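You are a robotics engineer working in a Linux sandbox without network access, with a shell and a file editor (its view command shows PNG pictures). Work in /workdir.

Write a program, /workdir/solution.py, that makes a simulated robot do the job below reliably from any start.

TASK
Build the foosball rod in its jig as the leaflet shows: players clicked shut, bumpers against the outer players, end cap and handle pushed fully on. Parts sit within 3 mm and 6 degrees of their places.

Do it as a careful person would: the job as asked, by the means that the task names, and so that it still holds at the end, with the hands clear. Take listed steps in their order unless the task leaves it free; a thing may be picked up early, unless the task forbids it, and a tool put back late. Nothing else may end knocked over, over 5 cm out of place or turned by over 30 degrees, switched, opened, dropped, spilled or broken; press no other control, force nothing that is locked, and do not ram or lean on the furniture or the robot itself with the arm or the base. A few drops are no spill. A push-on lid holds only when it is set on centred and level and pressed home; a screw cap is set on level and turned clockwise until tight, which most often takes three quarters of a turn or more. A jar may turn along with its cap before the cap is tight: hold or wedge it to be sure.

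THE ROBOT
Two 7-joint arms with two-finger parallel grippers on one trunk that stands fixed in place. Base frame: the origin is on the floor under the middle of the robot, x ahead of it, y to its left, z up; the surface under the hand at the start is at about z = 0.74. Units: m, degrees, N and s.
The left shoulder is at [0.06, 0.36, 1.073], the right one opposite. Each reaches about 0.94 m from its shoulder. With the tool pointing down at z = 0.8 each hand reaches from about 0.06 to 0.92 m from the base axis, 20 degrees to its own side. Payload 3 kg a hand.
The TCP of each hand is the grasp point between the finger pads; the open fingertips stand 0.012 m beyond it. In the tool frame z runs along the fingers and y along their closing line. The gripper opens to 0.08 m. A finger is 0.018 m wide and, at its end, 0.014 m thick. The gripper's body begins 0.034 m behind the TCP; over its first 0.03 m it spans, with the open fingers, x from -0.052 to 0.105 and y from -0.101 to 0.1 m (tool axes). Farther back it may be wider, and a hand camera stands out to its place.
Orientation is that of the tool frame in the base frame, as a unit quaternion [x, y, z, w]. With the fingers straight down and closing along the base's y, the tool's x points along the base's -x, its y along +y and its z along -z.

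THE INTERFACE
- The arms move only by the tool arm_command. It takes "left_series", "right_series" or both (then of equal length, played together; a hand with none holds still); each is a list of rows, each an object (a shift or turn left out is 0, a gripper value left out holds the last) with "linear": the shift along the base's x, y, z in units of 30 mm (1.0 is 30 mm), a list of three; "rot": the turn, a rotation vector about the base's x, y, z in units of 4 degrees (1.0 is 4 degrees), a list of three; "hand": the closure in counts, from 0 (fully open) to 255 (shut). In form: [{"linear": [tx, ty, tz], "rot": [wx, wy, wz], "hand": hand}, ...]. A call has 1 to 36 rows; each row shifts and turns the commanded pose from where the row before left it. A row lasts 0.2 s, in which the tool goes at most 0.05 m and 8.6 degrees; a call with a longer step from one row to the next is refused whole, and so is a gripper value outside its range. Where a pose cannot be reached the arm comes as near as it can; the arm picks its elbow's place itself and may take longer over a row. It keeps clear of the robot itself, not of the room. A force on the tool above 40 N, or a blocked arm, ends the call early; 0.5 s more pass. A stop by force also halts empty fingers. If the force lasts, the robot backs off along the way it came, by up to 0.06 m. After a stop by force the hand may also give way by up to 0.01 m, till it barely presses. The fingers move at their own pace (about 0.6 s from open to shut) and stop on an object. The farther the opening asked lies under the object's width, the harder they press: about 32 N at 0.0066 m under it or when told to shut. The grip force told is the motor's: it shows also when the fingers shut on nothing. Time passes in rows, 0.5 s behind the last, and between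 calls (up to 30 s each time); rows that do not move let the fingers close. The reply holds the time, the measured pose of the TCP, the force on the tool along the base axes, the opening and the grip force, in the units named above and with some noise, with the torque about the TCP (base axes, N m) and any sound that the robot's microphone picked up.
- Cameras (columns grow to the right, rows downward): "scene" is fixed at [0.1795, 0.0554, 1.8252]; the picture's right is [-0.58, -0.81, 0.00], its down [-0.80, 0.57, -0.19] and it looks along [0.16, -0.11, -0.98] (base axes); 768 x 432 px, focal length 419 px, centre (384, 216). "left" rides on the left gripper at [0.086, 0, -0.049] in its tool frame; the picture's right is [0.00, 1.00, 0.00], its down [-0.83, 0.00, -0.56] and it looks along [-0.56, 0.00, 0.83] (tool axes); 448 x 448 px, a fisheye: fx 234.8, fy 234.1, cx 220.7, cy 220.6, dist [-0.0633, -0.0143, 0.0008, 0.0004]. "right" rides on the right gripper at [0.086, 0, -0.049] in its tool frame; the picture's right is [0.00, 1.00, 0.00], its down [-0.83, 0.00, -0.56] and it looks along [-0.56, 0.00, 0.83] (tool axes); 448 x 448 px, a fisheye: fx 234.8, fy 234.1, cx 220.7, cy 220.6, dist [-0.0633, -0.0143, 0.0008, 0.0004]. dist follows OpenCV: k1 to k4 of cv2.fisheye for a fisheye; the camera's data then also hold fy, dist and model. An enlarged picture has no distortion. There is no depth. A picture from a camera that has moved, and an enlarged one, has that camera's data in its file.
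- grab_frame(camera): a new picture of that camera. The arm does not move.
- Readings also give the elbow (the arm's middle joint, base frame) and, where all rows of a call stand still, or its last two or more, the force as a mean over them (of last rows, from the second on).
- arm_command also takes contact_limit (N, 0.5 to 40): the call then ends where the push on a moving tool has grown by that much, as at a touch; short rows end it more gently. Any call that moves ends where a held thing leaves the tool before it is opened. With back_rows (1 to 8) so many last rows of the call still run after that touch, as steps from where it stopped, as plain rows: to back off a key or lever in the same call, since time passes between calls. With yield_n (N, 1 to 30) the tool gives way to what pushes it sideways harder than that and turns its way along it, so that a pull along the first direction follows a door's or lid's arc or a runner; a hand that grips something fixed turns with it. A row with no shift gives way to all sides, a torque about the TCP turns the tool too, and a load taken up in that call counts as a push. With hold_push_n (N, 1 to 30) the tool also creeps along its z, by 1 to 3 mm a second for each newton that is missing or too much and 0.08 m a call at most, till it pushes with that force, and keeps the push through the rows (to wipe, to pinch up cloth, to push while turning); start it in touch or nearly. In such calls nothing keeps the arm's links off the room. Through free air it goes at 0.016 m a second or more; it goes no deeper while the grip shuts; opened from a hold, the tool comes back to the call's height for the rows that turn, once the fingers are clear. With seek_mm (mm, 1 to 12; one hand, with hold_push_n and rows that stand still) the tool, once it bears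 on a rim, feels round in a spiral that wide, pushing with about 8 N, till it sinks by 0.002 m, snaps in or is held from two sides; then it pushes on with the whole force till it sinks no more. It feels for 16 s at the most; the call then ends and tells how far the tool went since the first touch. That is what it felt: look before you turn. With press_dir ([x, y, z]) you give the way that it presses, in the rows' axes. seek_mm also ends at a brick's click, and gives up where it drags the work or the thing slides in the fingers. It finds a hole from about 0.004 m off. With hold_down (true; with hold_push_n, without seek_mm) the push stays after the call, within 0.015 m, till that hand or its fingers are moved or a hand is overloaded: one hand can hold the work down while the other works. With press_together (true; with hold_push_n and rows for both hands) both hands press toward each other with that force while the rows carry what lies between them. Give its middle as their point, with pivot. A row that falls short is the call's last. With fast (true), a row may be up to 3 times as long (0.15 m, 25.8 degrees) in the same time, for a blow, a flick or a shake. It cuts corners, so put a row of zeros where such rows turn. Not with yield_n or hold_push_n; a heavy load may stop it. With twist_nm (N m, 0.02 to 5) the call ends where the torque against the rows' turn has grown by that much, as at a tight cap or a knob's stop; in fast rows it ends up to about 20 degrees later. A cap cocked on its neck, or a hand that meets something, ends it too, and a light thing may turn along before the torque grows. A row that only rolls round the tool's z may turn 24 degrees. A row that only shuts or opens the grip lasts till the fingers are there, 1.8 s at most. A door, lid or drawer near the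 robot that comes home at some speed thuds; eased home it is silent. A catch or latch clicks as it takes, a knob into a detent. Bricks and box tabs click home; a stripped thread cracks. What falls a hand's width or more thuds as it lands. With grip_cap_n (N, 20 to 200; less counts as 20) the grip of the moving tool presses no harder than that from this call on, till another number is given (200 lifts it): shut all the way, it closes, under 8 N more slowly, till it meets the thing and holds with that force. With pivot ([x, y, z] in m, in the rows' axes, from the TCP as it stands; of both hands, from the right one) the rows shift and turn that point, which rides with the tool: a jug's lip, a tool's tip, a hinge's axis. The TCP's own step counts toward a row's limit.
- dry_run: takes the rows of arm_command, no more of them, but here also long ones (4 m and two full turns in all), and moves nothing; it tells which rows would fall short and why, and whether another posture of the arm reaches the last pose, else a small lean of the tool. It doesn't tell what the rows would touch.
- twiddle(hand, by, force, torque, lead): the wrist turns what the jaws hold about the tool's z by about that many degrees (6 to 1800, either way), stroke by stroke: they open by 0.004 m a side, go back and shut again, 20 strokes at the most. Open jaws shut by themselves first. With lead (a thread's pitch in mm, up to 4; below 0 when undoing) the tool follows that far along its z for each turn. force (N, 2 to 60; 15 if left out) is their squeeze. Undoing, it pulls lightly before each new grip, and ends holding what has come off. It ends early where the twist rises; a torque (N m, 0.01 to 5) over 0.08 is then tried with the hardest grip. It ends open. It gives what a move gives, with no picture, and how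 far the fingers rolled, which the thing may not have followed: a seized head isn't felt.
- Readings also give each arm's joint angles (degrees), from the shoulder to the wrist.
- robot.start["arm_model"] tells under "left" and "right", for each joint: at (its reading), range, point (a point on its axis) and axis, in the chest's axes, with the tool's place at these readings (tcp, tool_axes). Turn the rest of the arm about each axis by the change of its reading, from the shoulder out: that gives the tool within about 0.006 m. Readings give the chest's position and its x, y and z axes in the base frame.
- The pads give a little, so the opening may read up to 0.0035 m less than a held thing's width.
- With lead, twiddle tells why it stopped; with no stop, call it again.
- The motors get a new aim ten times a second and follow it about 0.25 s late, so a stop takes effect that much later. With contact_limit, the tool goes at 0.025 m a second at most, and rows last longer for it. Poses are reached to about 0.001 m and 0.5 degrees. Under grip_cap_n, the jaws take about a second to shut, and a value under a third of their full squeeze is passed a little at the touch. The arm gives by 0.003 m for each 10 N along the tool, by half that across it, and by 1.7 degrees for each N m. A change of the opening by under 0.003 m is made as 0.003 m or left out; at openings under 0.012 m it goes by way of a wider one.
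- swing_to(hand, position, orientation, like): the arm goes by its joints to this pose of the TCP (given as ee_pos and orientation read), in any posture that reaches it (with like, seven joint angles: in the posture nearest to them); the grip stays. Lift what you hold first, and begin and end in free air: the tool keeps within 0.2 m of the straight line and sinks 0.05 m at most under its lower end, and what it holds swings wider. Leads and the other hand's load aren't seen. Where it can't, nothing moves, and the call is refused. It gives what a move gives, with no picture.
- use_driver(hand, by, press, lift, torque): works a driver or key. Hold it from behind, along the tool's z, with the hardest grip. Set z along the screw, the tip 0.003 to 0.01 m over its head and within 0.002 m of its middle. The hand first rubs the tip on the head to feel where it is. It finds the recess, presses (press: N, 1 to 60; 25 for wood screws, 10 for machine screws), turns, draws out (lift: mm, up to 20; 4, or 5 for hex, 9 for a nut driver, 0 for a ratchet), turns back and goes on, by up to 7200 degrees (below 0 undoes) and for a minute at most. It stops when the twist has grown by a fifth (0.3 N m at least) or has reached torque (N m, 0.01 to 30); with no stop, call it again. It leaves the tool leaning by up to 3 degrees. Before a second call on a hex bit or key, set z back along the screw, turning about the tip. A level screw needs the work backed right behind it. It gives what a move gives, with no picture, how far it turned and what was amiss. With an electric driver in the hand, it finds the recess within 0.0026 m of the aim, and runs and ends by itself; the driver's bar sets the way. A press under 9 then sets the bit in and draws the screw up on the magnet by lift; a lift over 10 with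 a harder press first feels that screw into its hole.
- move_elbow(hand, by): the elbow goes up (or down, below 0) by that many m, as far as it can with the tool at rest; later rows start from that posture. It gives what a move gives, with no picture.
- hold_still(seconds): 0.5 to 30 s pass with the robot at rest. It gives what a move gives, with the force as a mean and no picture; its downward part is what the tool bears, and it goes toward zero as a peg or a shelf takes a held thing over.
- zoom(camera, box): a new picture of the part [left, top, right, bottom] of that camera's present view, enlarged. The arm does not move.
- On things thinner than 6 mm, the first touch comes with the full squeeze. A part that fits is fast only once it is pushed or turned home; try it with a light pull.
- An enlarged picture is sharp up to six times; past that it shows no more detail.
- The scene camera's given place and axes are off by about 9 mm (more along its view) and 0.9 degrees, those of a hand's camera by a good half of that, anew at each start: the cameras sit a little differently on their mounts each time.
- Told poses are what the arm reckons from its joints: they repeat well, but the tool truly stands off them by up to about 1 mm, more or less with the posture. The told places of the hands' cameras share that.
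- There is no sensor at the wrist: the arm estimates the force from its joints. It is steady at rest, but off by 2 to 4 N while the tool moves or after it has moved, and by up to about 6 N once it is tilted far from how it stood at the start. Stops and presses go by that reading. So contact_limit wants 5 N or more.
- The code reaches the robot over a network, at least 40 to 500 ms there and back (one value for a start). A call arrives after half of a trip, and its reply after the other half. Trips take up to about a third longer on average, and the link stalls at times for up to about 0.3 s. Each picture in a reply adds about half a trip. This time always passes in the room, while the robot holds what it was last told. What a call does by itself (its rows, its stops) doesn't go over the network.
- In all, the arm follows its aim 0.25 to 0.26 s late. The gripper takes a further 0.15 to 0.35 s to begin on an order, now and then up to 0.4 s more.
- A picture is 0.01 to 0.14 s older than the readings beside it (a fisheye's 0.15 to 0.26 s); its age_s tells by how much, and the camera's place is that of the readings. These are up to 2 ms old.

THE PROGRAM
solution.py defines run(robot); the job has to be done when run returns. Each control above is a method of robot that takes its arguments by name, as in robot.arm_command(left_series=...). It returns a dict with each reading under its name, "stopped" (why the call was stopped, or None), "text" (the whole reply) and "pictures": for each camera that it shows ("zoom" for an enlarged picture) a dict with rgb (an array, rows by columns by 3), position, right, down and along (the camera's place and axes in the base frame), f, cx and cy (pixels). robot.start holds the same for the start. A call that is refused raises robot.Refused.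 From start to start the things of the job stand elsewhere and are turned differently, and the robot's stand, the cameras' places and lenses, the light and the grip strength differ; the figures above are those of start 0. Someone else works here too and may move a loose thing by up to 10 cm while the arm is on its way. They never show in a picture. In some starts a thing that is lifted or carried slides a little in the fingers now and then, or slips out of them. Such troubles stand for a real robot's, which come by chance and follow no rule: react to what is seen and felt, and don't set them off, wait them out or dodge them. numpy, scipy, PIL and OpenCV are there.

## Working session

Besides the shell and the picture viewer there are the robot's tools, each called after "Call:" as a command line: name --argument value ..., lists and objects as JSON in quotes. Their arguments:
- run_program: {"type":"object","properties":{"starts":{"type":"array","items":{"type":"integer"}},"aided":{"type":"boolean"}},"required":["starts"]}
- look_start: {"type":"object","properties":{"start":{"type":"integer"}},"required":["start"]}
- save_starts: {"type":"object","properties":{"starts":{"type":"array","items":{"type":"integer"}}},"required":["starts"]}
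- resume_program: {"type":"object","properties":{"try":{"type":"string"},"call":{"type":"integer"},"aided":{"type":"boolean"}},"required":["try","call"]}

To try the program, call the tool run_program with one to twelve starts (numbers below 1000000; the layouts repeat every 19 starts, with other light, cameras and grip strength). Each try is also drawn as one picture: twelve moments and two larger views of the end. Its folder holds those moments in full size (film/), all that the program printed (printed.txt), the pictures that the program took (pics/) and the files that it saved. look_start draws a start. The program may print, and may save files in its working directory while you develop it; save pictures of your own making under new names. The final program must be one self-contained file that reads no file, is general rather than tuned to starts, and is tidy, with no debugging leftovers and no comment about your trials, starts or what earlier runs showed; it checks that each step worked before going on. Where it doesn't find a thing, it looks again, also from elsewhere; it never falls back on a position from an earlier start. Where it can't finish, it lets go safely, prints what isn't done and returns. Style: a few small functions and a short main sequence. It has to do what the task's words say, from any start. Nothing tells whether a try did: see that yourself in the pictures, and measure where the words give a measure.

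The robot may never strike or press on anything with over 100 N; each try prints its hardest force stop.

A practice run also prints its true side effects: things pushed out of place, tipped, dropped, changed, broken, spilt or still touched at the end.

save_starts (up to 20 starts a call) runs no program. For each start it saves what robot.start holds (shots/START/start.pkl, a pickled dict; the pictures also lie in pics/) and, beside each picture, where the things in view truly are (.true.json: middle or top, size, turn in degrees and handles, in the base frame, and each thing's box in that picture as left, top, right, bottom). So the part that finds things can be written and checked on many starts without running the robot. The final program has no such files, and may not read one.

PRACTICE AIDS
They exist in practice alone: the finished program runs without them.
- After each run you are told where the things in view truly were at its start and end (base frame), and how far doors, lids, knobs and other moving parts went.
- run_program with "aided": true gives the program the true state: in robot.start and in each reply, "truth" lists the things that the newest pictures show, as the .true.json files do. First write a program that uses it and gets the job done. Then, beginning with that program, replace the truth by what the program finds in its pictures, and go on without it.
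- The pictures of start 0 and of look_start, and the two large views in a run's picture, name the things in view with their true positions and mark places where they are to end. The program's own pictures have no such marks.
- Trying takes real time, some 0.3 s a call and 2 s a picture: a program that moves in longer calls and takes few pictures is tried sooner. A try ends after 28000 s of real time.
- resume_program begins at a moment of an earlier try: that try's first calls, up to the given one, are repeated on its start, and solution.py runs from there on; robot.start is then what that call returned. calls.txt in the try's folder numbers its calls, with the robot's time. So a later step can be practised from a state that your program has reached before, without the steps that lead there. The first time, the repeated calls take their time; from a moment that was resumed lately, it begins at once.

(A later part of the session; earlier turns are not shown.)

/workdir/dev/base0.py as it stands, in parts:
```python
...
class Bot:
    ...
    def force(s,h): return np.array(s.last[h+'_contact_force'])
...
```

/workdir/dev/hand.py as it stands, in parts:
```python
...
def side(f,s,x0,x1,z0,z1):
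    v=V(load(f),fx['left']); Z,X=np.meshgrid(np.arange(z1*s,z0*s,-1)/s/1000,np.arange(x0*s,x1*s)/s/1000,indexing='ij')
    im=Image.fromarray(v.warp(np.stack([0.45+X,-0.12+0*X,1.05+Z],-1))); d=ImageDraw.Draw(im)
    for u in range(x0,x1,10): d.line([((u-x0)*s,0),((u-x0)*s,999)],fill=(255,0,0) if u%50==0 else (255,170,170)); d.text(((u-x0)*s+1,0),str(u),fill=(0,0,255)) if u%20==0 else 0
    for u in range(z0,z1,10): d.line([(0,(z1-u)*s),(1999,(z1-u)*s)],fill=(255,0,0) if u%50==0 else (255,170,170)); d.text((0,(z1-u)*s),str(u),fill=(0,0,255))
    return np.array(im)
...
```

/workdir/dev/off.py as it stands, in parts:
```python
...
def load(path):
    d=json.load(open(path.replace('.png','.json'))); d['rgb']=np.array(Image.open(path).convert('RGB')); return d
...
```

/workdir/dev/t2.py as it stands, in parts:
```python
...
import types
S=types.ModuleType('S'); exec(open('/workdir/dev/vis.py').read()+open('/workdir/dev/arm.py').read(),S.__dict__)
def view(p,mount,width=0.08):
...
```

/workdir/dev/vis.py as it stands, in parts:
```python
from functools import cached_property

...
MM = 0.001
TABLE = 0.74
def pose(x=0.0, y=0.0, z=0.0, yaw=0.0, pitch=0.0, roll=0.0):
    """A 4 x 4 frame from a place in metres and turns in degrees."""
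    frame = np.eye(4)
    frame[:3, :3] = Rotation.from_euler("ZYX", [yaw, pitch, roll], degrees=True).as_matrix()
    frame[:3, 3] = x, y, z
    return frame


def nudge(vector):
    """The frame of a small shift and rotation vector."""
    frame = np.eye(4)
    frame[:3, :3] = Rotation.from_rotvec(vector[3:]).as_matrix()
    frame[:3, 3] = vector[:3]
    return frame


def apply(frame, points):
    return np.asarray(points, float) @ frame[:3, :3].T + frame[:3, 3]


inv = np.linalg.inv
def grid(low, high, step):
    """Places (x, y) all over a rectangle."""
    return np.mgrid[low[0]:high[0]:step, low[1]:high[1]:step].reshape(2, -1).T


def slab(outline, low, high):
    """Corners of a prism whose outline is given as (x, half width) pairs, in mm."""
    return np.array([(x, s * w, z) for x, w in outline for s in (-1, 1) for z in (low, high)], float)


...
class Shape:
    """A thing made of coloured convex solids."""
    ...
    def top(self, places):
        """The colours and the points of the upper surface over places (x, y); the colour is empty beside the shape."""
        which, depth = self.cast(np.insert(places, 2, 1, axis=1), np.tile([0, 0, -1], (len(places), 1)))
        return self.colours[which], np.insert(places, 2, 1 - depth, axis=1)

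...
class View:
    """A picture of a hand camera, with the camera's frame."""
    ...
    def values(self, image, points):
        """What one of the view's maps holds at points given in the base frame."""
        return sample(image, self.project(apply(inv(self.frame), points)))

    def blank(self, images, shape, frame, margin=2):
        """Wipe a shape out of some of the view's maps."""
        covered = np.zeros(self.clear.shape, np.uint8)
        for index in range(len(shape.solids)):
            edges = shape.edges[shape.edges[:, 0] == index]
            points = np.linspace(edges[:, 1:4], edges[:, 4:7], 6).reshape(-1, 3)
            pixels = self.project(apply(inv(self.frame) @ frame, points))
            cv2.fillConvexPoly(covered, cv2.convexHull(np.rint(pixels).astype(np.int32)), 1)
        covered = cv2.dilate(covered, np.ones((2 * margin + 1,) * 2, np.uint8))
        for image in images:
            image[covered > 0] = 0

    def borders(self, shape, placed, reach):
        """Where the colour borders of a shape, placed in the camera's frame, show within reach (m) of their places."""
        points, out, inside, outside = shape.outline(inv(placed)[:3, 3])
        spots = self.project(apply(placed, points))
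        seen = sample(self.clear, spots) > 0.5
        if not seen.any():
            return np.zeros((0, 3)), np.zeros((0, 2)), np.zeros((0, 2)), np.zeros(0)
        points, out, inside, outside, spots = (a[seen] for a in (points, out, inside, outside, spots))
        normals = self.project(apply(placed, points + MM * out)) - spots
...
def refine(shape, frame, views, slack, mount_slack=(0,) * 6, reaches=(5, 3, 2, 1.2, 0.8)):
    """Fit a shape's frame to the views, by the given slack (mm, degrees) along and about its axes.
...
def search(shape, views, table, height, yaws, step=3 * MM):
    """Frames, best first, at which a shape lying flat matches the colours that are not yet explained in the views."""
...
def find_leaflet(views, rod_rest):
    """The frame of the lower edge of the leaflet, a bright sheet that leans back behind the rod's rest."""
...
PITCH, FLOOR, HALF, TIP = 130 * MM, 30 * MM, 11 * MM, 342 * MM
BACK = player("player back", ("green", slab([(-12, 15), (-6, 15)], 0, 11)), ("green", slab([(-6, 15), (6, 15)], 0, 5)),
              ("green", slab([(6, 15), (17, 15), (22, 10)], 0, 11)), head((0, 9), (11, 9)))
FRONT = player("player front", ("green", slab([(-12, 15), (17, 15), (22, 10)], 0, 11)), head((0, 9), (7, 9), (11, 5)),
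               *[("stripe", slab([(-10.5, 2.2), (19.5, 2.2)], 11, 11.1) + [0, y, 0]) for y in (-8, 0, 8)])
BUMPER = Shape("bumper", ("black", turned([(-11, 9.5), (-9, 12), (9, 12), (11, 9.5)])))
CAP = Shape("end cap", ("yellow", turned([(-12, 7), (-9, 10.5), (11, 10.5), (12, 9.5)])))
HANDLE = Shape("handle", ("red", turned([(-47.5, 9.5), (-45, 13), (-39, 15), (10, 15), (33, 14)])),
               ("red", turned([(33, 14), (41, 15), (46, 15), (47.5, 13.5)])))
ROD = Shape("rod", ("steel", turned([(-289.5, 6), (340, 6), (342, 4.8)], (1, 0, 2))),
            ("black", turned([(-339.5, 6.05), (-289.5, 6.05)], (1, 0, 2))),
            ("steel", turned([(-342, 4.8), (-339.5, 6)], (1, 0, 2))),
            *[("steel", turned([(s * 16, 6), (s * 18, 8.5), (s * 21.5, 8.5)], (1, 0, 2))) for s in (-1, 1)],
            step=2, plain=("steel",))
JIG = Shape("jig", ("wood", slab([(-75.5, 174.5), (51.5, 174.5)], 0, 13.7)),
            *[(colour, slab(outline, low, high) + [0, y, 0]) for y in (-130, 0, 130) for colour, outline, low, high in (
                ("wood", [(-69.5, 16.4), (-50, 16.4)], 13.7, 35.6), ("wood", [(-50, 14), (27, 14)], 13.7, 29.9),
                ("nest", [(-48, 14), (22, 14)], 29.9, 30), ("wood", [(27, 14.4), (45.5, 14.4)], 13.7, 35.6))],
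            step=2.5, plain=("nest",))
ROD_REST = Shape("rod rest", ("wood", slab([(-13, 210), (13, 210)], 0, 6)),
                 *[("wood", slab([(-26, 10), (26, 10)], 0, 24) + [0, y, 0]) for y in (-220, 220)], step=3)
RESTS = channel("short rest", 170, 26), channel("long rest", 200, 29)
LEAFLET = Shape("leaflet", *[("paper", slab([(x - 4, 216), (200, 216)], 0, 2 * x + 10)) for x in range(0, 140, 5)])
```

```bash
cd /workdir && cp dev/arm.py dev/old/arm2.py && cp dev/bench.py dev/old/bench1.py && cat > dev/arm.py <<'E'


class Mishap(Exception):
    """Something did not go as planned; the step can be tried again."""


class Unfinished(Exception):
    """A step could not be done."""


def numbers(frame):
    """Place and yaw, pitch and roll of a frame."""
    return np.concatenate([frame[:3, 3], Rotation.from_matrix(frame[:3, :3]).as_euler("ZYX", degrees=True)])


def lifted(frame, by):
    return pose(z=by) @ frame


def at_height(frame, height):
    return lifted(frame, height - frame[2, 3])


def gap(one, other):
    """Distance (mm) and angle (degrees) between two frames."""
    between = inv(one) @ other
    return np.linalg.norm(between[:3, 3]) / MM, np.degrees(Rotation.from_matrix(between[:3, :3]).magnitude())


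def gaze(point, distance, yaw=0.0, pitch=0.0):
    """The hand's frame that puts a point on the camera's axis."""
    return pose(*point, yaw, pitch) @ pose(0.086 - 0.56 * distance, 0, 0.83 * distance - 0.049)


FINGER = Shape("finger", ("pad", slab([(-9, 7.25), (9, 7.25)], -12, 12) + [0, 7.25, 0]),
               ("arm", np.array([(x, y, z) for x in (-9, 9) for y, z in ((6, 12), (15, 12), (27, 26), (27, 40), (12, 40))])))


class Link:
    """Calls the robot, and keeps its newest readings and the count of the clicks heard."""

    def __init__(self, robot):
        self.robot, self.reading, self.clicks = robot, dict(robot.start), 0

    def call(self, control, **arguments):
        try:
            reply = getattr(self.robot, control)(**arguments)
        except self.robot.Refused as refusal:
            raise Mishap(f"the robot refused {control}: {refusal}") from refusal
        self.reading.update(reply)
        self.clicks += any("heard" in line and "snap" in line for line in reply["text"].splitlines())
        return reply

    def play(self, paths, touch=None):
        """Lead one or both hands through lists of frames. Tells whether a touch of that force (N) ended the move."""
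        for first in range(0, max(map(len, paths.values())), 36):
            series = {arm.side + "_series": arm.rows(path[first:first + 36]) for arm, path in paths.items()}
            stopped = self.call("arm_command", **series, **({"contact_limit": touch} if touch else {}))["stopped"]
            misses = [arm.arrive(path[first:first + 36][-1], stopped) for arm, path in paths.items()]
            if any(arm.load and not arm.holds() for arm in paths):
                raise Mishap("the part has left the fingers")
            if stopped and touch and "force" in stopped:
                return True
            if stopped or max(misses) > 8:
                raise Mishap(stopped or "the arm fell short")
        return False

    def grip(self, arms, width):
        self.call("arm_command", **{arm.side + "_series": [{"hand": 255 * (1 - width / 0.08)}] for arm in arms})


class Arm:
    """An arm. Its frame lies at the TCP, with z up the hand and the camera behind it on the -x side."""

    def __init__(self, link, side):
        self.link, self.side, self.sign = link, side, 1 if side == "left" else -1
        self.shoulder = np.add(link.reading["chest position"], [0.06, 0.36 * self.sign, 0])
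        self.aim = self.frame
        self.mount = np.eye(4)  # correction of the camera's place on the hand
        self.jig = None  # the jig's frame as this arm reckons it
        self.load = self.held = None  # the thing in the fingers, and its frame in the hand's

    def read(self, name):
        return np.array(self.link.reading[f"{self.side}_{name}"])

    @property
    def frame(self):
        turn = Rotation.from_quat(self.read("orientation")).as_rotvec()
        return nudge([*self.read("ee_pos"), *turn]) @ pose(pitch=180)

    def holds(self):
        return self.read("gripper_width") > 7 * MM and self.read("grip_force") > 5

    def twist(self, frame):
        """How far the wrist is turned from the middle of its range."""
        x, y, _ = frame[:3, 3] - self.shoulder
        return (np.degrees(np.arctan2(frame[1, 0], frame[0, 0]) - np.arctan2(y, x)) + 45 * self.sign + 180) % 360 - 180

    def stretch(self, frame):
        return np.linalg.norm(apply(frame, [0, 0, 0.207]) - self.shoulder)

    def reaches(self, frame):
        own_side = self.sign * (frame - self.jig)[1, 3] > -0.21
        return own_side and 0.27 < self.stretch(frame) < 0.785 and abs(self.twist(frame)) < 158

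    def steps(self, start, end, step):
        """Frames along the way between two frames, turning the way that the wrist can."""
        first, last = numbers(start), numbers(end)
        turn = self.twist(end) - self.twist(start)
        last[3] = first[3] + turn + (last[3] - first[3] - turn + 180) % 360 - 180
        count = int(max(np.linalg.norm((last - first)[:3]) / step, np.linalg.norm((last - first)[3:]) / 8)) + 1
        return [pose(*(first + (last - first) * k / count)) for k in range(1, count + 1)]

    def rows(self, frames):
        return [{"linear": ((b[:3, 3] - a[:3, 3]) / 0.03).tolist(),
                 "rot": (Rotation.from_matrix(b[:3, :3] @ a[:3, :3].T).as_rotvec(degrees=True) / 4).tolist()}
                for a, b in zip([self.aim, *frames], frames)]

    def arrive(self, target, stopped):
        """Reckon where the arm now aims, and tell its miss. It lands with a little scatter, so small misses count in part."""
        miss = inv(target) @ self.frame
        share = 0.4 if gap(target, self.frame)[0] < 1.2 and not stopped else 1
        self.aim = target @ nudge(share * np.append(miss[:3, 3], Rotation.from_matrix(miss[:3, :3]).as_rotvec()))
        return max(gap(target, self.frame))

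    def move(self, *targets, step=0.04, touch=None):
        path = [f for start, end in zip([self.aim, *targets], targets) for f in self.steps(start, end, step)]
        return self.link.play({self: path}, touch)

    def feel(self, target, force):
        """Move slowly until the hand touches something with that force. Tells whether it did."""
        return self.move(target, step=2 * MM, touch=force)

    def settle(self, target):
        """Go to a frame and correct what the arm falls short of it."""
        for _ in range(4):
            self.move(target, step=0.01)
            if max(gap(self.frame, target)) < 0.6:
                break

    def grip(self, width):
        self.link.grip([self], width)

    def look(self):
        view = View(self.link.call("grab_frame", camera=self.side)["pictures"][self.side], self.mount)
        for turn in (0, 180):
            view.hide(FINGER, self.frame @ pose(yaw=turn) @ pose(y=self.read("gripper_width") / 2), 3)
        return view
E
python - <<'E'
s=open('/workdir/dev/vis.py').read()
s=s.replace('''    def borders(self''','''    def hide(self, shape, frame, margin=1):
        """Leave out from now on what a shape covers."""
        self.blank([self.clear], shape, frame, margin)

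    def borders(self''')
s=s.replace("def blank(self, images, shape, frame, margin=2)","def blank(self, images, shape, frame, margin)")
s=s.replace("from functools import cached_property","from collections import namedtuple\nfrom functools import cached_property, lru_cache\nfrom itertools import product")
open('/workdir/dev/vis.py','w').write(s)
E
cat > dev/bench.py <<'E'


TELLTALE = {BACK: "green", FRONT: "green", BUMPER: "black", CAP: "yellow", HANDLE: "red"}


class Thing:
    """A shape at a place."""

    def __init__(self, shape, frame):
        self.shape, self.frame, self.failures = shape, frame, 0

    @property
    def points(self):
        return apply(self.frame, self.shape.skin[0])

    def range(self, view):
        return np.linalg.norm((view.frame - self.frame)[:3, 3])

    def visible(self, view):
        return view.values(view.clear, self.points).mean()

    def shows(self, view, maps, colour=None):
        """How well the thing shows one of its colours in a set of the view's maps."""
        colour = colour or TELLTALE[self.shape]
        points = self.points[self.shape.skin[1] == colour]
        clear = view.values(view.clear, points)
        return (view.values(maps[colour], points) * clear).sum() / (clear.sum() + 5)

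    def explain(self, views):
        """Keep the thing from being taken for something else."""
        for view in views:
            colours = ["wood"] if "wood" in self.shape.colours else view.maps
            view.blank([view.unexplained[colour] for colour in colours], self.shape, self.frame, 3)
            if self.shape is ROD:
                view.hide(ROD, self.frame)


class Relief:
    """The heights of a set of things over the table, a little widened."""

    def __init__(self, things):
        self.heights = np.full((650, 1200), TABLE, np.float32)
        for thing in things:
            np.maximum.at(self.heights, self.cells(thing.points), thing.points[:, 2])
        self.heights = cv2.dilate(self.heights, np.ones((3, 3), np.uint8))

    @staticmethod
    def cells(points):
        return tuple(np.clip((points[:, :2] + [0, 1.2]) / (2 * MM), 0, [649, 1199]).astype(int).T)

    def clears(self, frame, points):
        """Whether points, given in a frame, lie above everything."""
        points = apply(frame, points)
        return (points[:, 2] >= self.heights[self.cells(points)]).all()


def sheet(low, high, z):
    """Points all over a level rectangle given in mm."""
    return np.insert(grid(low, np.add(high, 0.1), 3), 2, z, axis=1) * MM


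@lru_cache(None)
def underside(width, opening):
    """Points on the lower faces of a hand that shuts from an opening to a width (mm)."""
    outer = opening / 2 + 14.5
    finger = np.vstack([sheet((-9, -outer), (9, -width / 2 - 4), -12), sheet((-9, -outer - 6), (9, -outer), 12),
                        sheet((-9, -outer - 12), (9, -outer - 6), 19)])
    return np.vstack([finger, finger * [1, -1, 1], sheet((-24, -102), (24, 102), 32), sheet((-105, -36), (54, 36), 38)])


def footprint(shape, margin, z):
    """Points on a level rectangle round a shape, z (mm) above its bottom."""
    return sheet(shape.low[:2] / MM - margin, shape.high[:2] / MM + margin, shape.low[2] / MM + z)


class Bench:
    """The map of the table: the fixed things, the loose parts, and the parts that are built in."""

    def __init__(self, jig):
        self.jig, self.fixed, self.loose, self.built, self.rod = jig, [Thing(JIG, jig)], [], [], None

    def others(self, *things):
        return [thing for thing in (*self.fixed, *self.loose, *self.built, self.rod) if thing not in things]

    def find_fixtures(self, views):
        """Find the rod on its rest, the leaflet and the parts' rests."""
        self.fixed[0].explain(views)
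        frame = search(ROD_REST, views, self.jig, 8 * MM, np.arange(-21, 22, 1.5))[0][1]
        frame, share, _ = refine(ROD_REST, frame, views, (5, 5, 0, 0, 0, 2))
        score, leaflet = find_leaflet([view for view in views if view.frame[0, 2] > 0.5], frame)
        if share < 0.35 or score < 0.5:
            raise Mishap("the rod's rest or the leaflet was not seen")
        self.rod = Thing(ROD, lifted(frame, 28 * MM))
        self.fixed[1:] = Thing(ROD_REST, frame), Thing(LEAFLET, leaflet)
        self.fixed[1].explain(views)
        for _, frame in search(RESTS[1], views, self.jig, 6 * MM, range(0, 180, 5))[:2]:
            fits = {shape: refine(shape, frame, views, (10, 5, 0, 0, 0, 4), reaches=(8, 5, 3, 2, 1.2)) for shape in RESTS}
            shape = max(fits, key=lambda shape: fits[shape][1])
            self.fixed.append(Thing(shape, fits[shape][0]))

    def rested(self, shape, frame):
        """The frame raised to where the shape lies on what is under its middle."""
        tops = [TABLE + thing.shape.top(apply(inv(thing.frame), frame[None, :3, 3])[:, :2])[1][0, 2] for thing in self.fixed]
        return at_height(frame, max(TABLE, *tops) - shape.low[2])

    def fit(self, shape, frame, views):
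        """The part that lies at about this frame, the share of its borders that is confirmed, and its best view."""
        thing = Thing(shape, self.rested(shape, frame))
        views = sorted(views, key=lambda view: -thing.visible(view) ** 2 / thing.range(view))[:2]
        if shape is FRONT and thing.shows(views[0], views[0].maps, "stripe") < 0.35:
            thing.shape = BACK
        if shape not in (BACK, FRONT):
            known = [old.frame[:2, 0] for old in self.loose if old.shape is shape and gap(old.frame, frame)[0] < 120]
            if frame[:2, 0] @ (known[-1] if known else (self.jig - frame)[:2, 3]) < 0:
                thing.frame = thing.frame @ pose(yaw=180)
        thing.frame, share, _ = refine(thing.shape, thing.frame, views, (5, 5, 0, 0, 0, 10))
        return thing, share, views[0]

    def observe(self, views):
        """Bring the map of the loose parts up to date."""
        for thing in self.others(*self.loose):
            thing.explain(views)
        gone = [thing for thing in self.loose for view in views
                if thing.range(view) < 0.3 and thing.visible(view) > 0.6 and thing.shows(view, view.maps) < 0.2]
        for shape, height, yaws, least in ((FRONT, 9, range(0, 360, 10), 0.33), (HANDLE, 19, range(0, 180, 10), 0.55),
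                                           (CAP, 14, range(0, 180, 15), 0.5), (BUMPER, 16, range(0, 180, 15), 0.55)):
            for _, frame in search(shape, views, self.jig, height * MM, yaws):
                thing, share, view = self.fit(shape, frame, views)
                if share > least and thing.range(view) < 0.45 and thing.shows(view, view.unexplained) > 0.28:
                    thing.explain(views)
                    self.note(thing, thing.range(view) < 0.3, gone)
        self.loose = [thing for thing in self.loose if thing not in gone]

    def note(self, thing, close, gone):
        for old in self.loose:
            if TELLTALE[old.shape] == TELLTALE[thing.shape] and gap(old.frame, thing.frame)[0] < 20 and old not in gone:
                if close:
                    old.shape, old.frame = thing.shape, thing.frame
                return
        self.loose.append(thing)


Grip = namedtuple("Grip", "frame width opening")
Pick = namedtuple("Pick", "arm grip slide")
PLAYER_HOLDS = (-57, 22), (32, 18), (-40, 17), (-22, 25)
HOLDS = {BACK: ((2.5, 30), *PLAYER_HOLDS), FRONT: ((18, 30), (2.5, 30), *PLAYER_HOLDS),
         BUMPER: ((-2, 24),), CAP: ((0, 21),), HANDLE: ((0, 30), (-28, 30), (28, 30))}


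def grips(shape, for_building):
    """The ways to hold a part. It is built in by its first hold, a round part with the camera behind it."""
    flat = shape in (BACK, FRONT)
    holds = HOLDS[shape][:1] if for_building else HOLDS[shape]
    turns = (0, 180) if flat or not for_building else (0,)
    return [Grip(pose(along * MM, 0, 15.3 * MM if flat else 4.5 * MM, turn), width, width + room)
            for room in (16, 9) for along, width in holds for turn in turns]


def picks(thing, arms, obstacles, for_building):
    """The ways in which the arms can get a part out from among the obstacles, the easiest first."""
    rods = [other for other in obstacles if other.shape is ROD]
    everything, roof, walls = Relief(obstacles), Relief(rods), Relief([other for other in obstacles if other not in rods])
    skin = thing.shape.skin[0][::3]
    sole = np.insert(skin[:, :2], 2, thing.shape.low[2] + 3 * MM, axis=1)
    slides = [np.eye(4)] if roof.clears(thing.frame, skin) else [
        pose(yaw=yaw) @ pose(length * MM, yaw=-yaw) for length in range(15, 100, 10) for yaw in range(0, 360, 30)]
    for slide in slides:
        way = [nudge([*share * slide[:3, 3], 0, 0, 0]) @ thing.frame for share in np.linspace(0, 1, 12)]
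        if not roof.clears(way[-1], skin) or len(slides) > 1 and not all(walls.clears(frame, sole) for frame in way[2:]):
            continue
        for grip, arm in product(grips(thing.shape, for_building), arms):
            hand = underside(grip.width, grip.opening), underside(grip.width, grip.width)
            if (arm.reaches(way[0] @ grip.frame) and arm.reaches(way[-1] @ grip.frame)
                    and everything.clears(way[0] @ grip.frame, hand[0])
                    and all(everything.clears(frame @ grip.frame, hand[1]) for frame in way)):
                yield Pick(arm, grip, slide)
E
python -c "
import pickle;s=pickle.load(open('/workdir/shots/3/start.pkl','rb'));print([k for k in s]); print(s['chest position'])
for i in range(19):
    s=pickle.load(open(f'/workdir/shots/{i}/start.pkl','rb')); print(s['chest position'],s['left_ee_pos'],s['right_ee_pos'],s['left_orientation'])
"
```

```text
['stopped', 'text', 'time', 'left_ee_pos', 'left_orientation', 'left_contact_force', 'left_ft_torque', 'left_gripper_width', 'left_grip_force', 'left_joint angles', 'left_elbow', 'right_ee_pos', 'right_orientation', 'right_contact_force', 'right_ft_torque', 'right_gripper_width', 'right_grip_force', 'right_joint angles', 'right_elbow', 'chest position', 'chest axes', 'pictures', 'arm_model']
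[0.0001, -0.0001, 1.073]
[0.0002, 0.0, 1.0732] [0.6566, 0.2157, 1.0549] [0.532, -0.2715, 1.0919] [0.0, 1.0, 0.0, 0.0]
[0.0002, 0.0, 1.0729] [0.5763, 0.3045, 1.0808] [0.6533, -0.1709, 1.0853] [0.001, 1.0, 0.0, 0.0]
[-0.0, 0.0, 1.073] [0.5214, 0.0317, 1.0432] [0.5095, -0.4663, 1.0906] [0.0, 1.0, 0.0, 0.0]
[0.0001, -0.0001, 1.073] [0.5766, 0.1984, 1.0026] [0.5412, -0.2444, 1.0844] [0.0, 1.0, 0.0, 0.0]
[-0.0001, 0.0001, 1.073] [0.5196, 0.0784, 0.9935] [0.4642, -0.3373, 1.0302] [0.0, 1.0, 0.0, 0.001]
[-0.0, -0.0001, 1.073] [0.5907, 0.2465, 1.0902] [0.5204, -0.2643, 0.9913] [0.0, 1.0, 0.0, 0.0]
[-0.0, -0.0001, 1.0729] [0.4069, 0.0527, 1.0734] [0.46, -0.3757, 1.0535] [0.0, 1.0, 0.0, 0.0]
[0.0001, 0.0001, 1.0731] [0.5591, 0.4006, 1.0723] [0.4785, -0.0808, 1.0594] [0.0, 1.0, 0.0, 0.0]
[0.0002, 0.0002, 1.0732] [0.521, 0.2237, 1.0169] [0.6021, -0.2623, 1.0403] [0.0, 1.0, 0.0, 0.0]
[-0.0, -0.0, 1.0731] [0.5486, 0.2011, 1.0645] [0.5483, -0.2647, 1.0224] [0.0, 1.0, 0.0, 0.0]
[0.0, -0.0001, 1.0729] [0.5852, 0.2416, 1.0706] [0.5893, -0.2577, 1.0646] [0.0, 1.0, 0.0, 0.0]
[-0.0003, 0.0, 1.0731] [0.527, 0.0232, 1.0928] [0.4024, -0.4093, 1.0601] [0.0, 1.0, 0.0, 0.0]
[-0.0, -0.0001, 1.073] [0.5687, 0.1343, 0.9932] [0.5073, -0.3079, 1.0805] [0.0, 1.0, 0.0, 0.0]
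[-0.0, 0.0, 1.0728] [0.4291, 0.2826, 1.0036] [0.5297, -0.1058, 1.0589] [0.0, 1.0, 0.0, 0.0]
[0.0, 0.0, 1.0731] [0.5806, 0.1154, 1.0905] [0.5209, -0.2773, 0.992] [0.0, 1.0, 0.0, 0.0]
[0.0, 0.0001, 1.073] [0.5644, 0.0083, 1.0967] [0.4363, -0.3921, 1.0104] [0.0, 1.0, 0.0, 0.0]
[0.0, -0.0001, 1.073] [0.5268, 0.1898, 1.0497] [0.4637, -0.2687, 1.0145] [0.001, 1.0, 0.0, 0.0]
[0.0002, -0.0001, 1.073] [0.539, 0.0957, 1.0162] [0.4391, -0.2827, 1.0304] [0.0, 1.0, 0.0, 0.0]
[0.0001, -0.0, 1.073] [0.6176, 0.1663, 1.0585] [0.4678, -0.269, 1.0276] [0.001, 1.0, 0.001, 0.0]
```

```bash
cd /workdir && python - <<'E'
s=open('dev/bench.py').read()
i=s.index('def picks(thing')
s=s[:i]+'''class Room:
    """The room that a set of obstacles leaves to hands and parts. A part may lie under the rod, but under nothing else."""

    def __init__(self, obstacles):
        self.all = Relief(obstacles)
        self.roof = Relief(thing for thing in obstacles if thing.shape is ROD)
        self.walls = Relief(thing for thing in obstacles if thing.shape is not ROD)

    def admits(self, arm, frame, grip):
        """Whether an arm can come down to a part at this frame, and shut or open there."""
        return arm.reaches(frame @ grip.frame) and self.all.clears(frame @ grip.frame, underside(grip.width, grip.opening))

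    def slide(self, thing, arm, grip):
        """The shortest level shift after which a part can be lifted, or None."""
        skin = thing.shape.skin[0][::3]
        if self.roof.clears(thing.frame, skin):
            return np.zeros(3)
        sole = np.insert(skin[:, :2], 2, thing.shape.low[2] + 3 * MM, axis=1)
        for length, yaw in product(range(15, 100, 10), range(0, 360, 30)):
            shift = apply(pose(yaw=yaw), [length * MM, 0, 0])
            way = [pose(*share * shift) @ thing.frame for share in np.linspace(1, 0.15, 10)]
            if self.roof.clears(way[0], skin) and all(
                    self.walls.clears(frame, sole) and self.admits(arm, frame, grip._replace(opening=grip.width)) for frame in way):
                return shift
        return None

    def picks(self, thing, arms, for_building):
        """The ways in which the arms can take a part, the best first."""
        for grip, arm in product(grips(thing.shape, for_building), arms):
            if self.admits(arm, thing.frame, grip) and (slide := self.slide(thing, arm, grip)) is not None:
                yield Pick(arm, grip, slide)
'''
s=s.replace('''            np.maximum.at(self.heights, self.cells(thing.points), thing.points[:, 2])
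''','''            points = thing.points
            np.maximum.at(self.heights, self.cells(points), points[:, 2])
''')
open('dev/bench.py','w').write(s)
E
cat > dev/job.py <<'E'


TRAVEL = TABLE + 85 * MM
AXIS = pose(z=FLOOR + HALF)
NESTS = [pose(0, k * PITCH, FLOOR) for k in (-1, 0, 1)]
SEATS = {BUMPER: 156 * MM, CAP: 336 * MM, HANDLE: 337 * MM}  # middles, from the middle of the rod
PUSHES = {BUMPER: 8, CAP: 18, HANDLE: 24}  # N
CALIBRATION = ((0.13, 0.2, -150, 15), (0.1, 0.24, -85, 0), (0.0, 0.22, -50, 10),  # y, distance, yaw, pitch
               (-0.02, 0.19, 0, -5), (0.07, 0.27, 0, 20), (0.14, 0.19, 35, 5))
SURVEY = (0.2, 0.25, 0.38, 0, -3), (0.02, 0.16, 0.34, 0, 17), (0.03, 0.45, 0.34, 0, 17)  # x, y, distance, yaw, pitch
SEARCH = [(x, y, 0.27, yaw, 5) for yaw in (0, -60) for y in (0.4, 0.25, 0.52, 0.05) for x in (-0.08, 0.13)]


def seat(shape, sign, short=0.0):
    """Where a round part sits on the left (1) or right (-1) half of the rod, in the jig's frame."""
    return AXIS @ pose(0, sign * (SEATS[shape] + short), 0, -90 * sign)


class Crew:
    """The two arms at the bench: how they get around, look, and handle loose parts."""

    def __init__(self, robot):
        self.link, self.bench = Link(robot), None
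        self.arms = self.left, self.right = Arm(self.link, "left"), Arm(self.link, "right")
        self.jig = pose(0.42, 0, TABLE)
        self.last_handled = None

    def other(self, arm):
        return self.right if arm is self.left else self.left

    def travel(self, arm, target):
        """Go over everything to a place above the target, keeping in front of the leaflet."""
        start, end = (at_height(frame, max(frame[2, 3], TRAVEL)) for frame in (arm.aim, target))
        bends = [pose(min(0, self.jig[0, 3] + 0.05 - frame[0, 3])) @ frame for frame in (start, end)]
        arm.move(start, *bends, end)

    def park(self, arm):
        spot = pose(0.42, np.clip(self.jig[1, 3] + 0.52 * arm.sign, -0.62, 0.62), 0.98)
        if gap(arm.frame, spot)[0] > 10:
            self.travel(arm, spot)

    def view(self, arm, frame):
        self.park(self.other(arm))
        self.travel(arm, frame)
        return arm.look()

    def find_jig(self, arm):
        for y in (-0.05, 0.15, 0.05):
            view = self.view(arm, gaze((0.52, y * arm.sign, TABLE), 0.38, 0, 5))
            frame = search(JIG, [view], pose(0.42, 0, TABLE), 18 * MM, range(-21, 22, 3), 5 * MM)[0][1]
            frame, share, _ = refine(JIG, frame, [view], (20, 20, 0, 0, 0, 3), reaches=(10, 6, 4, 2, 1.5))
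            if share > 0.3:
                return frame
        raise Mishap("the jig was not seen")

    def calibrate(self, arm):
        """Find the jig and the camera's true place on the hand together, from views all round."""
        arm.mount = np.eye(4)
        self.jig = arm.jig = self.left.jig if arm is self.right else self.find_jig(arm)
        frames = [gaze(apply(self.jig, [-0.01, y * arm.sign, 0.025]), distance, yaw * arm.sign, pitch)
                  for y, distance, yaw, pitch in CALIBRATION]
        views = [self.view(arm, frame) for frame in frames if arm.stretch(frame) < 0.785]
        for reaches in ((12, 9, 6, 4, 3), (3, 2, 1.2, 0.8)):
            arm.jig, share, mount = refine(JIG, arm.jig, views, (20, 20, 0, 0, 0, 3), (5, 5, 5, 0.6, 0.6, 0.6), reaches)
            arm.mount = arm.mount @ mount
            for view in views:
                view.frame = view.frame @ mount
        if share < 0.55:
            raise Mishap("the views of the jig disagree")
        self.jig = arm.jig

    def lookout(self, arm, x, y, *aim):
        return gaze(apply(self.jig, [x, y * arm.sign, 0]), aim[0], aim[1] * arm.sign, aim[2])

    def survey(self):
        for arm in self.arms:
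            arm.grip(0.08)
        views = [self.view(arm, self.lookout(arm, *place)) for arm in self.arms[::-1] for place in SURVEY]
        self.bench = Bench(self.jig)
        self.bench.find_fixtures(views)
        self.bench.observe(views)

    def parts(self, shape, count=1):
        """The loose parts of a kind. While there are too few, looks around, first where the last part was handled."""
        lookouts = [(arm, self.lookout(arm, *place)) for place in SEARCH for arm in self.arms]
        if self.last_handled is not None:
            lookouts.sort(key=lambda lookout: gap(lookout[1], self.last_handled)[0])
        relief = Relief(self.bench.others())
        for arm, frame in lookouts:
            found = [thing for thing in self.bench.loose if thing.shape is shape]
            if len(found) >= count:
                return found
            if arm.reaches(frame) and relief.clears(lifted(frame, -0.02), underside(0, 80)):
                arm.grip(0.08)
                self.bench.observe([self.view(arm, frame)])
        raise Mishap(f"no {shape.name} was seen")

    def take(self, thing, pick):
        """Pick a part up, making sure on the way down that it still lies as planned."""
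        arm, grip, _ = pick
        self.park(self.other(arm))
        self.travel(arm, thing.frame @ grip.frame)
        arm.grip(grip.opening * MM)
        self.last_handled, shape = thing.frame, thing.shape
        self.bench.observe([arm.look()])
        room = Room(self.bench.others(thing))
        slide = room.slide(thing, arm, grip)
        if thing not in self.bench.loose or thing.shape is not shape or slide is None or not room.admits(arm, thing.frame, grip):
            raise Mishap(f"the {shape.name} does not lie as expected")
        thing.failures += 1
        arm.move(at_height(thing.frame @ grip.frame, TRAVEL), lifted(thing.frame @ grip.frame, 25 * MM))
        view = arm.look()
        self.bench.rod.explain([view])
        frame, share, _ = refine(shape, thing.frame, [view], (3, 3, 0, 0, 0, 4))
        if share < 0.3 or thing.shows(view, view.maps) < 0.25:
            raise Mishap(f"the {shape.name} is no longer under the hand")
        thing.frame = frame
        arm.settle(lifted(frame @ grip.frame, 18 * MM))
        if arm.move(frame @ grip.frame, step=4 * MM, touch=8):
            raise Mishap(f"the fingers met something beside the {shape.name}")
        arm.grip(0)
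        if abs(arm.read("gripper_width") / MM - grip.width + 1) > 3.5:
            raise Mishap(f"the {shape.name} was not gripped")
        self.bench.loose.remove(thing)
        arm.load, arm.held, thing.failures = thing, inv(grip.frame), thing.failures - 1
        free = pose(*slide) @ lifted(arm.aim, 2.5 * MM)
        arm.move(lifted(arm.aim, 2.5 * MM), free, step=6 * MM)
        arm.move(at_height(free, TRAVEL))

    def let_go(self, arm, into=None):
        """Open the fingers gently. The thing in them stays where it is, and joins a list of the map."""
        if arm.load:
            arm.load.frame = self.last_handled = arm.frame @ arm.held
            if into is not None:
                into.append(arm.load)
        arm.load, width = None, arm.read("gripper_width")
        arm.grip(min(0.08, width + 5 * MM))
        arm.grip(min(0.08, width + 12 * MM))
        arm.move(at_height(arm.aim, max(arm.aim[2, 3], TRAVEL)))

    def finished_build(self):
        """What will stand on the jig while the round parts are fetched."""
        return [Thing(ROD, self.jig @ AXIS), *(Thing(FRONT, self.jig @ nest @ pose(z=HALF)) for nest in NESTS),
                *(Thing(BUMPER, self.jig @ seat(BUMPER, sign)) for sign in (1, -1))]

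    def in_lane(self, thing):
        """Whether a part stands up into the way of the rod, or of what is slid onto it."""
        x, _, z = apply(inv(self.jig), thing.points).T
        return ((abs(x) < 45 * MM) & (z > 29.5 * MM)).any()

    def free_spot(self, thing, arm, grip, builders):
        """A frame near a part where one arm can lay it down and one of the builders can take it for building."""
        room = Room(self.bench.others(thing) + self.finished_build())
        margin = footprint(thing.shape, 22, 1)
        places = apply(self.jig, np.insert(grid((-0.14, -0.56), (0.2, 0.57), 0.02), 2, -thing.shape.low[2], axis=1))
        for place in sorted(places, key=lambda place: np.linalg.norm(place - thing.frame[:3, 3]))[25 * thing.failures:]:
            for builder, yaw in product(builders, (-90, -45, 0, 90) if thing.shape in (BACK, FRONT) else (-90,)):
                spot = pose(*place, yaw * builder.sign)
                if (room.all.clears(spot, margin) and apply(inv(self.jig) @ spot, margin)[:, 0].min() > -0.195
                        and room.admits(arm, spot, grip) and room.admits(builder, spot, grips(thing.shape, True)[0])
                        and not self.in_lane(Thing(thing.shape, spot))):
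                    return spot
        return None

    def lay_down(self, arm, spot):
        thing, target = arm.load, spot @ inv(arm.held)
        self.travel(arm, target)
        arm.move(lifted(target, 10 * MM))
        arm.feel(lifted(target, -1 * MM), 6)
        self.let_go(arm, self.bench.loose)
        self.bench.observe([arm.look()])

    def relay(self, thing, builders):
        """Move a part to where one of the builders can get at it."""
        arms = sorted(self.arms, key=lambda arm: arm.stretch(thing.frame))
        for pick in Room(self.bench.others(thing)).picks(thing, arms, False):
            spot = self.free_spot(thing, pick.arm, pick.grip, builders)
            if spot is not None:
                self.take(thing, pick)
                return self.lay_down(pick.arm, spot)
        self.bench.loose.remove(thing)
        raise Mishap(f"there is no way to take the {thing.shape.name}")

    def fetch(self, shape, goal, builders):
        """Pick up a part of a kind so that it can be built in at the goal. Returns the arm that holds it."""
        builders = [arm for arm in builders if arm.reaches(goal @ grips(shape, True)[0].frame)] or builders
        for relayed in (False, True):
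            things = sorted(self.parts(shape), key=lambda thing: (thing.failures, gap(thing.frame, goal)[0]))
            for thing in things:
                arms = sorted(builders, key=lambda arm: arm.stretch(thing.frame) + arm.stretch(goal))
                for pick in Room(self.bench.others(thing)).picks(thing, arms, True):
                    if pick.arm.reaches(goal @ pick.grip.frame):
                        self.take(thing, pick)
                        return pick.arm
            if not relayed:
                self.relay(things[0], builders)
        raise Mishap(f"no {shape.name} lies ready")

    def look_at_load(self, arm):
        """Take a picture, and measure in it how the part sits in the fingers."""
        view = arm.look()
        frame, share, _ = refine(arm.load.shape, arm.frame @ arm.held, [view], (3, 1, 2, 1, 3, 1))
        if share < 0.3:
            raise Mishap(f"the {arm.load.shape.name} is not seen in the fingers")
        arm.held = inv(arm.frame) @ frame
        view.hide(arm.load.shape, frame)
        return view

    def jig_in(self, arm, view):
        """The jig's frame as one picture shows it."""
        for thing in (*self.bench.built, self.bench.rod):
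            view.hide(thing.shape, thing.frame)
        return refine(JIG, arm.jig, [view], (2, 2, 1, 0, 0, 0.3), reaches=(3, 2, 1.2, 0.8))[0]

    def recover(self):
        """Lay down what is held, and lift both hands clear."""
        for arm in self.arms:
            arm.aim = arm.frame
            if not (arm.load and arm.holds()):
                self.let_go(arm)
        for arm in self.arms:
            if arm.load:
                thing, width = arm.load, round(float(arm.read("gripper_width")) / MM)
                thing.frame = arm.frame @ arm.held
                arm.move(at_height(arm.aim, max(arm.aim[2, 3], TRAVEL)))
                self.park(self.other(arm))
                spot = self.free_spot(thing, arm, Grip(inv(arm.held), width, width + 16), self.arms)
                self.lay_down(arm, spot)

    def attempt(self, what, step, *arguments):
        """Do a step, and do it again after a mishap."""
        for again in range(10):
            try:
                if again:
                    self.recover()
                return step(*arguments)
            except Mishap as mishap:
                print(f"{what}: {mishap}")
        raise Unfinished(what)


def set_player(crew, shape, place):
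    """Fetch a player half and set it down at a place on the jig. Returns the arm and the part."""
    arm = crew.fetch(shape, crew.jig @ place, crew.arms)
    for _ in range(4):
        crew.travel(arm, arm.jig @ place @ inv(arm.held))
        arm.move(lifted(arm.jig @ place @ inv(arm.held), 17 * MM))
        target = crew.jig_in(arm, crew.look_at_load(arm)) @ place @ inv(arm.held)
        arm.settle(lifted(target, 8 * MM))
        arm.feel(lifted(target, -3 * MM), 7)
        if (arm.frame - target)[2, 3] < 2.5 * MM:
            thing = arm.load
            crew.let_go(arm, crew.bench.loose)
            return arm, thing
    raise Mishap(f"the {shape.name} does not go into its place")


def sits(crew, arm, thing, place):
    """Whether a look from above shows a player half at its place on the jig."""
    arm.move(lifted(arm.jig @ place @ grips(thing.shape, True)[0].frame, 35 * MM))
    view = arm.look()
    frame, share, _ = refine(thing.shape, arm.jig @ place, [view], (2, 2, 2, 2, 2, 3))
    view.hide(thing.shape, frame)
    distance, angle = gap(frame, crew.jig_in(arm, view) @ place)
    return share > 0.3 and distance < 3 and angle < 4


def build_in(crew, thing, place):
    crew.bench.loose.remove(thing)
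    crew.bench.built.append(Thing(thing.shape, crew.jig @ place))


def lay_back(crew, nest):
    arm, thing = set_player(crew, BACK, nest)
    if not sits(crew, arm, thing, nest):
        raise Mishap("the back does not sit in its nest")
    build_in(crew, thing, nest)


def click_front(crew, nest):
    place, clicks = nest @ pose(z=HALF), crew.link.clicks
    arm, thing = set_player(crew, FRONT, place)
    arm.grip(0)
    for x in (-3, 8, -12):
        top = arm.jig @ place @ pose(x * MM, 0, HALF + 12 * MM)
        arm.move(lifted(top, 10 * MM))
        arm.feel(lifted(top, -12 * MM), 30)
        arm.move(lifted(top, 20 * MM))
        if crew.link.clicks > clicks:
            break
    arm.grip(0.046)
    if not sits(crew, arm, thing, place) or crew.link.clicks == clicks:
        raise Mishap("the front has not clicked shut")
    build_in(crew, thing, place)


def clear_lane(crew):
    """Move aside the parts that the rod would hit or shut in once it lies in the jig."""
    for shape, count in ((HANDLE, 1), (CAP, 1), (BUMPER, 2), (FRONT, 3)):
        for thing in crew.parts(shape, count):
            builders = crew.arms if shape is FRONT else [crew.left if (thing.frame - crew.jig)[1, 3] > 0 else crew.right]
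            room = Room(crew.bench.others(thing, crew.bench.rod) + crew.finished_build())
            if crew.in_lane(thing) or all(pick.slide.any() for pick in room.picks(thing, builders, True)):
                crew.relay(thing, builders)


def rod_hold(crew, arm):
    """The hand's frame, in the rod's, for carrying the rod from where it lies to the jig."""
    room = Room(crew.bench.others(crew.bench.rod))
    for lean, along in product((0, 10, 18), (280, 260, 300, 320, 185, 168)):
        grip = Grip(pose(0, arm.sign * along * MM, 0, pitch=-lean) @ pose(z=3.5 * MM, yaw=-90 * arm.sign), 12, 34)
        if all(room.admits(arm, frame, grip) for frame in (crew.bench.rod.frame, arm.jig @ AXIS)):
            return grip.frame
    raise Mishap("there is no room for a hand at the rod")


def carry_rod(crew, *frames, step=0.012, touch=None):
    """Lead the rod through frames with both hands."""
    frames = [crew.bench.rod.frame, *frames]
    way = [frame for start, end in zip(frames, frames[1:]) for frame in crew.left.steps(start, end, step)]
    touched = crew.link.play({arm: [frame @ inv(arm.held) for frame in way] for arm in crew.arms}, touch)
    crew.bench.rod.frame = lifted(frames[-1], np.mean([(arm.frame @ arm.held - frames[-1])[2, 3] for arm in crew.arms]))
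    return touched


def grip_rod(crew):
    rod = crew.bench.rod
    holds = {arm: rod_hold(crew, arm) for arm in crew.arms}
    for arm, hold in holds.items():
        crew.travel(arm, rod.frame @ hold)
        arm.grip(0.034)
        arm.move(lifted(rod.frame @ hold, 40 * MM))
    views = [arm.look() for arm in crew.arms]
    rod.frame, share, _ = refine(ROD, rod.frame, views, (3, 8, 0, 0, 0, 0.5), reaches=(8, 5, 3, 2, 1.2, 0.8))
    if share < 0.3:
        raise Mishap("the rod does not lie as expected")
    for arm, hold in holds.items():
        arm.settle(lifted(rod.frame @ hold, 20 * MM))
        if arm.move(rod.frame @ hold, step=4 * MM, touch=8):
            raise Mishap("the fingers met something beside the rod")
    crew.link.grip(crew.arms, 0)
    if any(abs(arm.read("gripper_width") - 11 * MM) > 3 * MM for arm in crew.arms):
        raise Mishap("the rod was not gripped")
    for arm, hold in holds.items():
        arm.load, arm.held = rod, inv(hold)


def lay_rod(crew):
    grip_rod(crew)
    rod, bed = crew.bench.rod, crew.jig @ AXIS
    carry_rod(crew, *(at_height(frame, TABLE + 66 * MM) for frame in (rod.frame, bed)))
    for shift in (0, 1.5, -1.5, 3, -3):
        carry_rod(crew, lifted(bed, 14 * MM))
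        misses = []
        for arm in crew.arms:
            view = arm.look()
            seen = refine(ROD, arm.frame @ arm.held, [view], (1, 4, 0, 0, 0, 0.2))[0]
            misses.append((inv(crew.jig_in(arm, view)) @ seen @ inv(arm.held))[:2, 3] - inv(arm.held)[:2, 3])
        along = np.mean(misses, axis=0)[1] + shift * MM
        for arm, miss in zip(crew.arms, misses):
            arm.held = inv(arm.frame) @ rod.frame @ pose(miss[0], along)
        carry_rod(crew, lifted(bed, 9 * MM), step=3 * MM)
        carry_rod(crew, lifted(bed, -1 * MM), step=2 * MM, touch=8)
        if (rod.frame - bed)[2, 3] < 2 * MM:
            break
    else:
        raise Mishap("the rod does not sink into the backs")
    for arm in crew.arms:
        arm.load = None
    crew.link.grip(crew.arms, 0.028)
    crew.link.play({arm: arm.steps(arm.aim, at_height(arm.aim, TRAVEL), 0.02) for arm in crew.arms})
    rod.frame = bed


def hold_rod(crew, arm):
    """Hold the rod in the jig on the arm's own side."""
    hold = arm.jig @ AXIS @ pose(0, arm.sign * 215 * MM, 3.5 * MM, -90 * arm.sign)
    crew.travel(arm, hold)
    arm.grip(0.034)
    arm.move(lifted(hold, 25 * MM))
    rod = refine(ROD, arm.jig @ AXIS, [arm.look()], (2, 2, 0, 0, 0, 0.2))[0]
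    hold = rod @ inv(arm.jig @ AXIS) @ hold
    arm.settle(lifted(hold, 18 * MM))
    if arm.move(hold, step=4 * MM, touch=8):
        raise Mishap("the fingers met something beside the rod")
    arm.grip(0)
    if not arm.holds():
        raise Mishap("the rod was not gripped")


def thread(crew, arm, shape):
    """Bring the part in the arm's hand onto the rod's end. Returns the jig's frame that fits the rod as seen."""
    jig, at_tip = arm.jig, TIP + shape.high[0] - SEATS[shape]

    def hand(depth, x=0.0, z=0.0):
        return jig @ pose(x * MM, 0, z * MM) @ seat(shape, arm.sign, at_tip - depth * MM) @ inv(arm.held)

    crew.travel(arm, hand(-25))
    for x, z in ((0, 0), (0, 1.5), (0, -1.5), (1.5, 0), (-1.5, 0), (0, 3), (0, -3)):
        arm.settle(hand(-25))
        jig = refine(ROD, jig @ AXIS, [crew.look_at_load(arm)], (2, 2, 0, 0, 0, 0.2))[0] @ inv(AXIS)
        arm.settle(hand(-5, x, z))
        arm.feel(hand(10, x, z), 10)
        if (inv(hand(0)) @ arm.frame)[0, 3] > 5.5 * MM:
            return jig @ pose(x * MM, 0, z * MM)
    arm.move(hand(-25), step=0.01)
    raise Mishap(f"the {shape.name} does not go onto the rod")


def push_home(arm, jig):
    """Slide the part in the arm's hand along the rod until it stops at its seat."""
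    shape = arm.load.shape
    home = jig @ seat(shape, arm.sign) @ inv(arm.held)
    for _ in range(4):
        arm.move(home @ pose(3 * MM + PUSHES[shape] * 0.2 * MM), step=4 * MM, touch=PUSHES[shape])
        if (inv(home) @ arm.frame)[0, 3] > -4 * MM:
            break


def slide_on(crew, shape, arm):
    goal = crew.jig @ seat(shape, arm.sign)
    crew.fetch(shape, goal, [arm])
    hold_rod(crew, crew.other(arm))
    push_home(arm, thread(crew, arm, shape))
    crew.let_go(arm, crew.bench.built)
    crew.let_go(crew.other(arm))


def press_ends(crew):
    """Press cap and handle towards each other with the shut fingers of both hands."""
    ends = {crew.left: CAP, crew.right: HANDLE}
    touch = {arm: arm.jig @ seat(shape, arm.sign) @ pose(shape.low[0] - 9 * MM, 0, 3 * MM) for arm, shape in ends.items()}
    for arm, frame in touch.items():
        crew.travel(arm, frame @ pose(-14 * MM))
        arm.grip(0)
        arm.move(frame @ pose(-14 * MM, 0, 30 * MM))
        arm.move(frame @ pose(-14 * MM), step=4 * MM, touch=8)
    crew.link.play({arm: arm.steps(frame @ pose(-14 * MM), frame @ pose(9 * MM), 0.7 * MM) for arm, frame in touch.items()}, 30)
    crew.link.play({arm: [frame @ pose(-14 * MM), *arm.steps(frame @ pose(-14 * MM), at_height(frame @ pose(-14 * MM), TRAVEL), 0.02)]
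                    for arm, frame in touch.items()})


def run(robot):
    crew = Crew(robot)
    left, right = crew.arms
    steps = [("finding the jig", Crew.calibrate, left), ("finding the jig", Crew.calibrate, right), ("finding the parts", Crew.survey),
             *(("player back", lay_back, nest) for nest in NESTS),
             ("making room for the rod", clear_lane), ("rod", lay_rod),
             *(("player front", click_front, nest) for nest in NESTS[::-1]),
             ("left bumper", slide_on, BUMPER, left), ("right bumper", slide_on, BUMPER, right),
             ("end cap", slide_on, CAP, left), ("handle", slide_on, HANDLE, right), ("pressing the ends on", press_ends)]
    try:
        for what, step, *arguments in steps:
            crew.attempt(what, step, crew, *arguments)
    except Unfinished as unfinished:
        print(f"Not done: {unfinished} and what follows it.")
    for arm in crew.arms:
        crew.park(arm)
E
cat > dev/hook.py <<'E'


# ---------------- development hooks ----------------
import pickle, time, traceback
np.set_printoptions(suppress=True, linewidth=200)
TRUE = {BACK: "player back", FRONT: "striped player front", BUMPER: "rubber bumper", CAP: "end cap", HANDLE: "rod handle", ROD: "steel rod"}
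STATE = {}
def six(T): return np.round(numbers(T) * [1000, 1000, 1000, 1, 1, 1], 1)
def say(*a):
    link = STATE["crew"].link
    print("[%d %.0fs]" % (STATE["calls"], link.reading["time"]), *a)
def vs_truth(shape, frame):
    c = apply(frame, [-0.012 if shape in (BACK, FRONT) else 0, 0, {BACK: 0.008, FRONT: 0.0055}.get(shape, 0)])
    T = [t for t in STATE["crew"].link.reading.get("truth") or [] if t["name"] == TRUE.get(shape)]
    if not T: return ""
    t = min(T, key=lambda t: np.linalg.norm(c - t["centre"]))
    return "err %s yaw %.1f tilt %s" % (np.round((c - t["centre"]) * 1000, 1), (numbers(frame)[3] - t["yaw"] + 45) % 90 - 45, t.get("tilt"))
_call = Link.call
def call(self, control, **a):
    r = _call(self, control, **a); STATE["calls"] += 1
    extra = [l for l in r["text"].split("\n") if l.strip() and not l.startswith(("left", "right", "chest", "time", "truth", "stopped in"))]
    if control == "arm_command" and (extra or (r["stopped"] and "as much as was asked" not in r["stopped"])): say("  note", r["stopped"], extra)
    return r
Link.call = call
_refine = refine
def refine(shape, frame, views, slack, *a, **k):
    out = _refine(shape, frame, views, slack, *a, **k)
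    who = sys._getframe(1).f_code.co_name
    if who not in ("fit", "<dictcomp>"): say("  fit", who, shape.name, "d", six(inv(frame) @ out[0]), "share %.2f" % out[1], vs_truth(shape, out[0]))
    return out
import sys
_play = Link.play
def play(self, paths, touch=None):
    out = _play(self, paths, touch)
    if touch: say("  feel", touch, out, *["%s left %s F %s" % (arm.side[0], six(inv(p[-1]) @ arm.frame)[:3], arm.read("contact_force")) for arm, p in paths.items()])
    return out
Link.play = play
def traced(owner, name, describe):
    f = getattr(owner, name)
    def g(*a, **k):
        say(name, describe(*a, **k)); return f(*a, **k)
    setattr(owner, name, g)
traced(Crew, "take", lambda c, t, p: f"{t.shape.name} {six(inv(c.jig) @ t.frame)} {p.arm.side} grip {six(p.grip.frame)[[0, 3]]} open {p.grip.opening} slide {np.round(p.slide * 1000)}")
traced(Crew, "lay_down", lambda c, a, s: f"{a.load.shape.name} {six(inv(c.jig) @ s) if s is not None else None}")
traced(Crew, "recover", lambda c: "")
_observe = Bench.observe
def observe(self, views):
    before = list(self.loose); _observe(self, views)
    for t in before:
        if t not in self.loose: say("  gone", t.shape.name, six(inv(self.jig) @ t.frame))
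    for t in self.loose:
        if t not in before: say("  new", t.shape.name, six(inv(self.jig) @ t.frame), vs_truth(t.shape, t.frame))
Bench.observe = observe
_attempt = Crew.attempt
def attempt(self, what, step, *a):
    say("STEP", what)
    return _attempt(self, what, step, *a)
Crew.attempt = attempt
_init = Crew.__init__
def init(self, robot):
    _init(self, robot); STATE.update(crew=self, calls=0)
Crew.__init__ = init
_run = run
def run(robot):
    try: _run(robot)
    except Exception: print(traceback.format_exc())
    say("END")
E
cat > build.sh <<'E'
#!/bin/bash
cd /workdir && cat dev/vis.py dev/arm.py dev/bench.py dev/job.py > solution.py && if [ "$1" != final ]; then cat dev/hook.py >> solution.py; fi && python -c "import solution"
E
chmod +x build.sh && ./build.sh && wc solution.py
```

```text
 1198  7399 59204 solution.py
```

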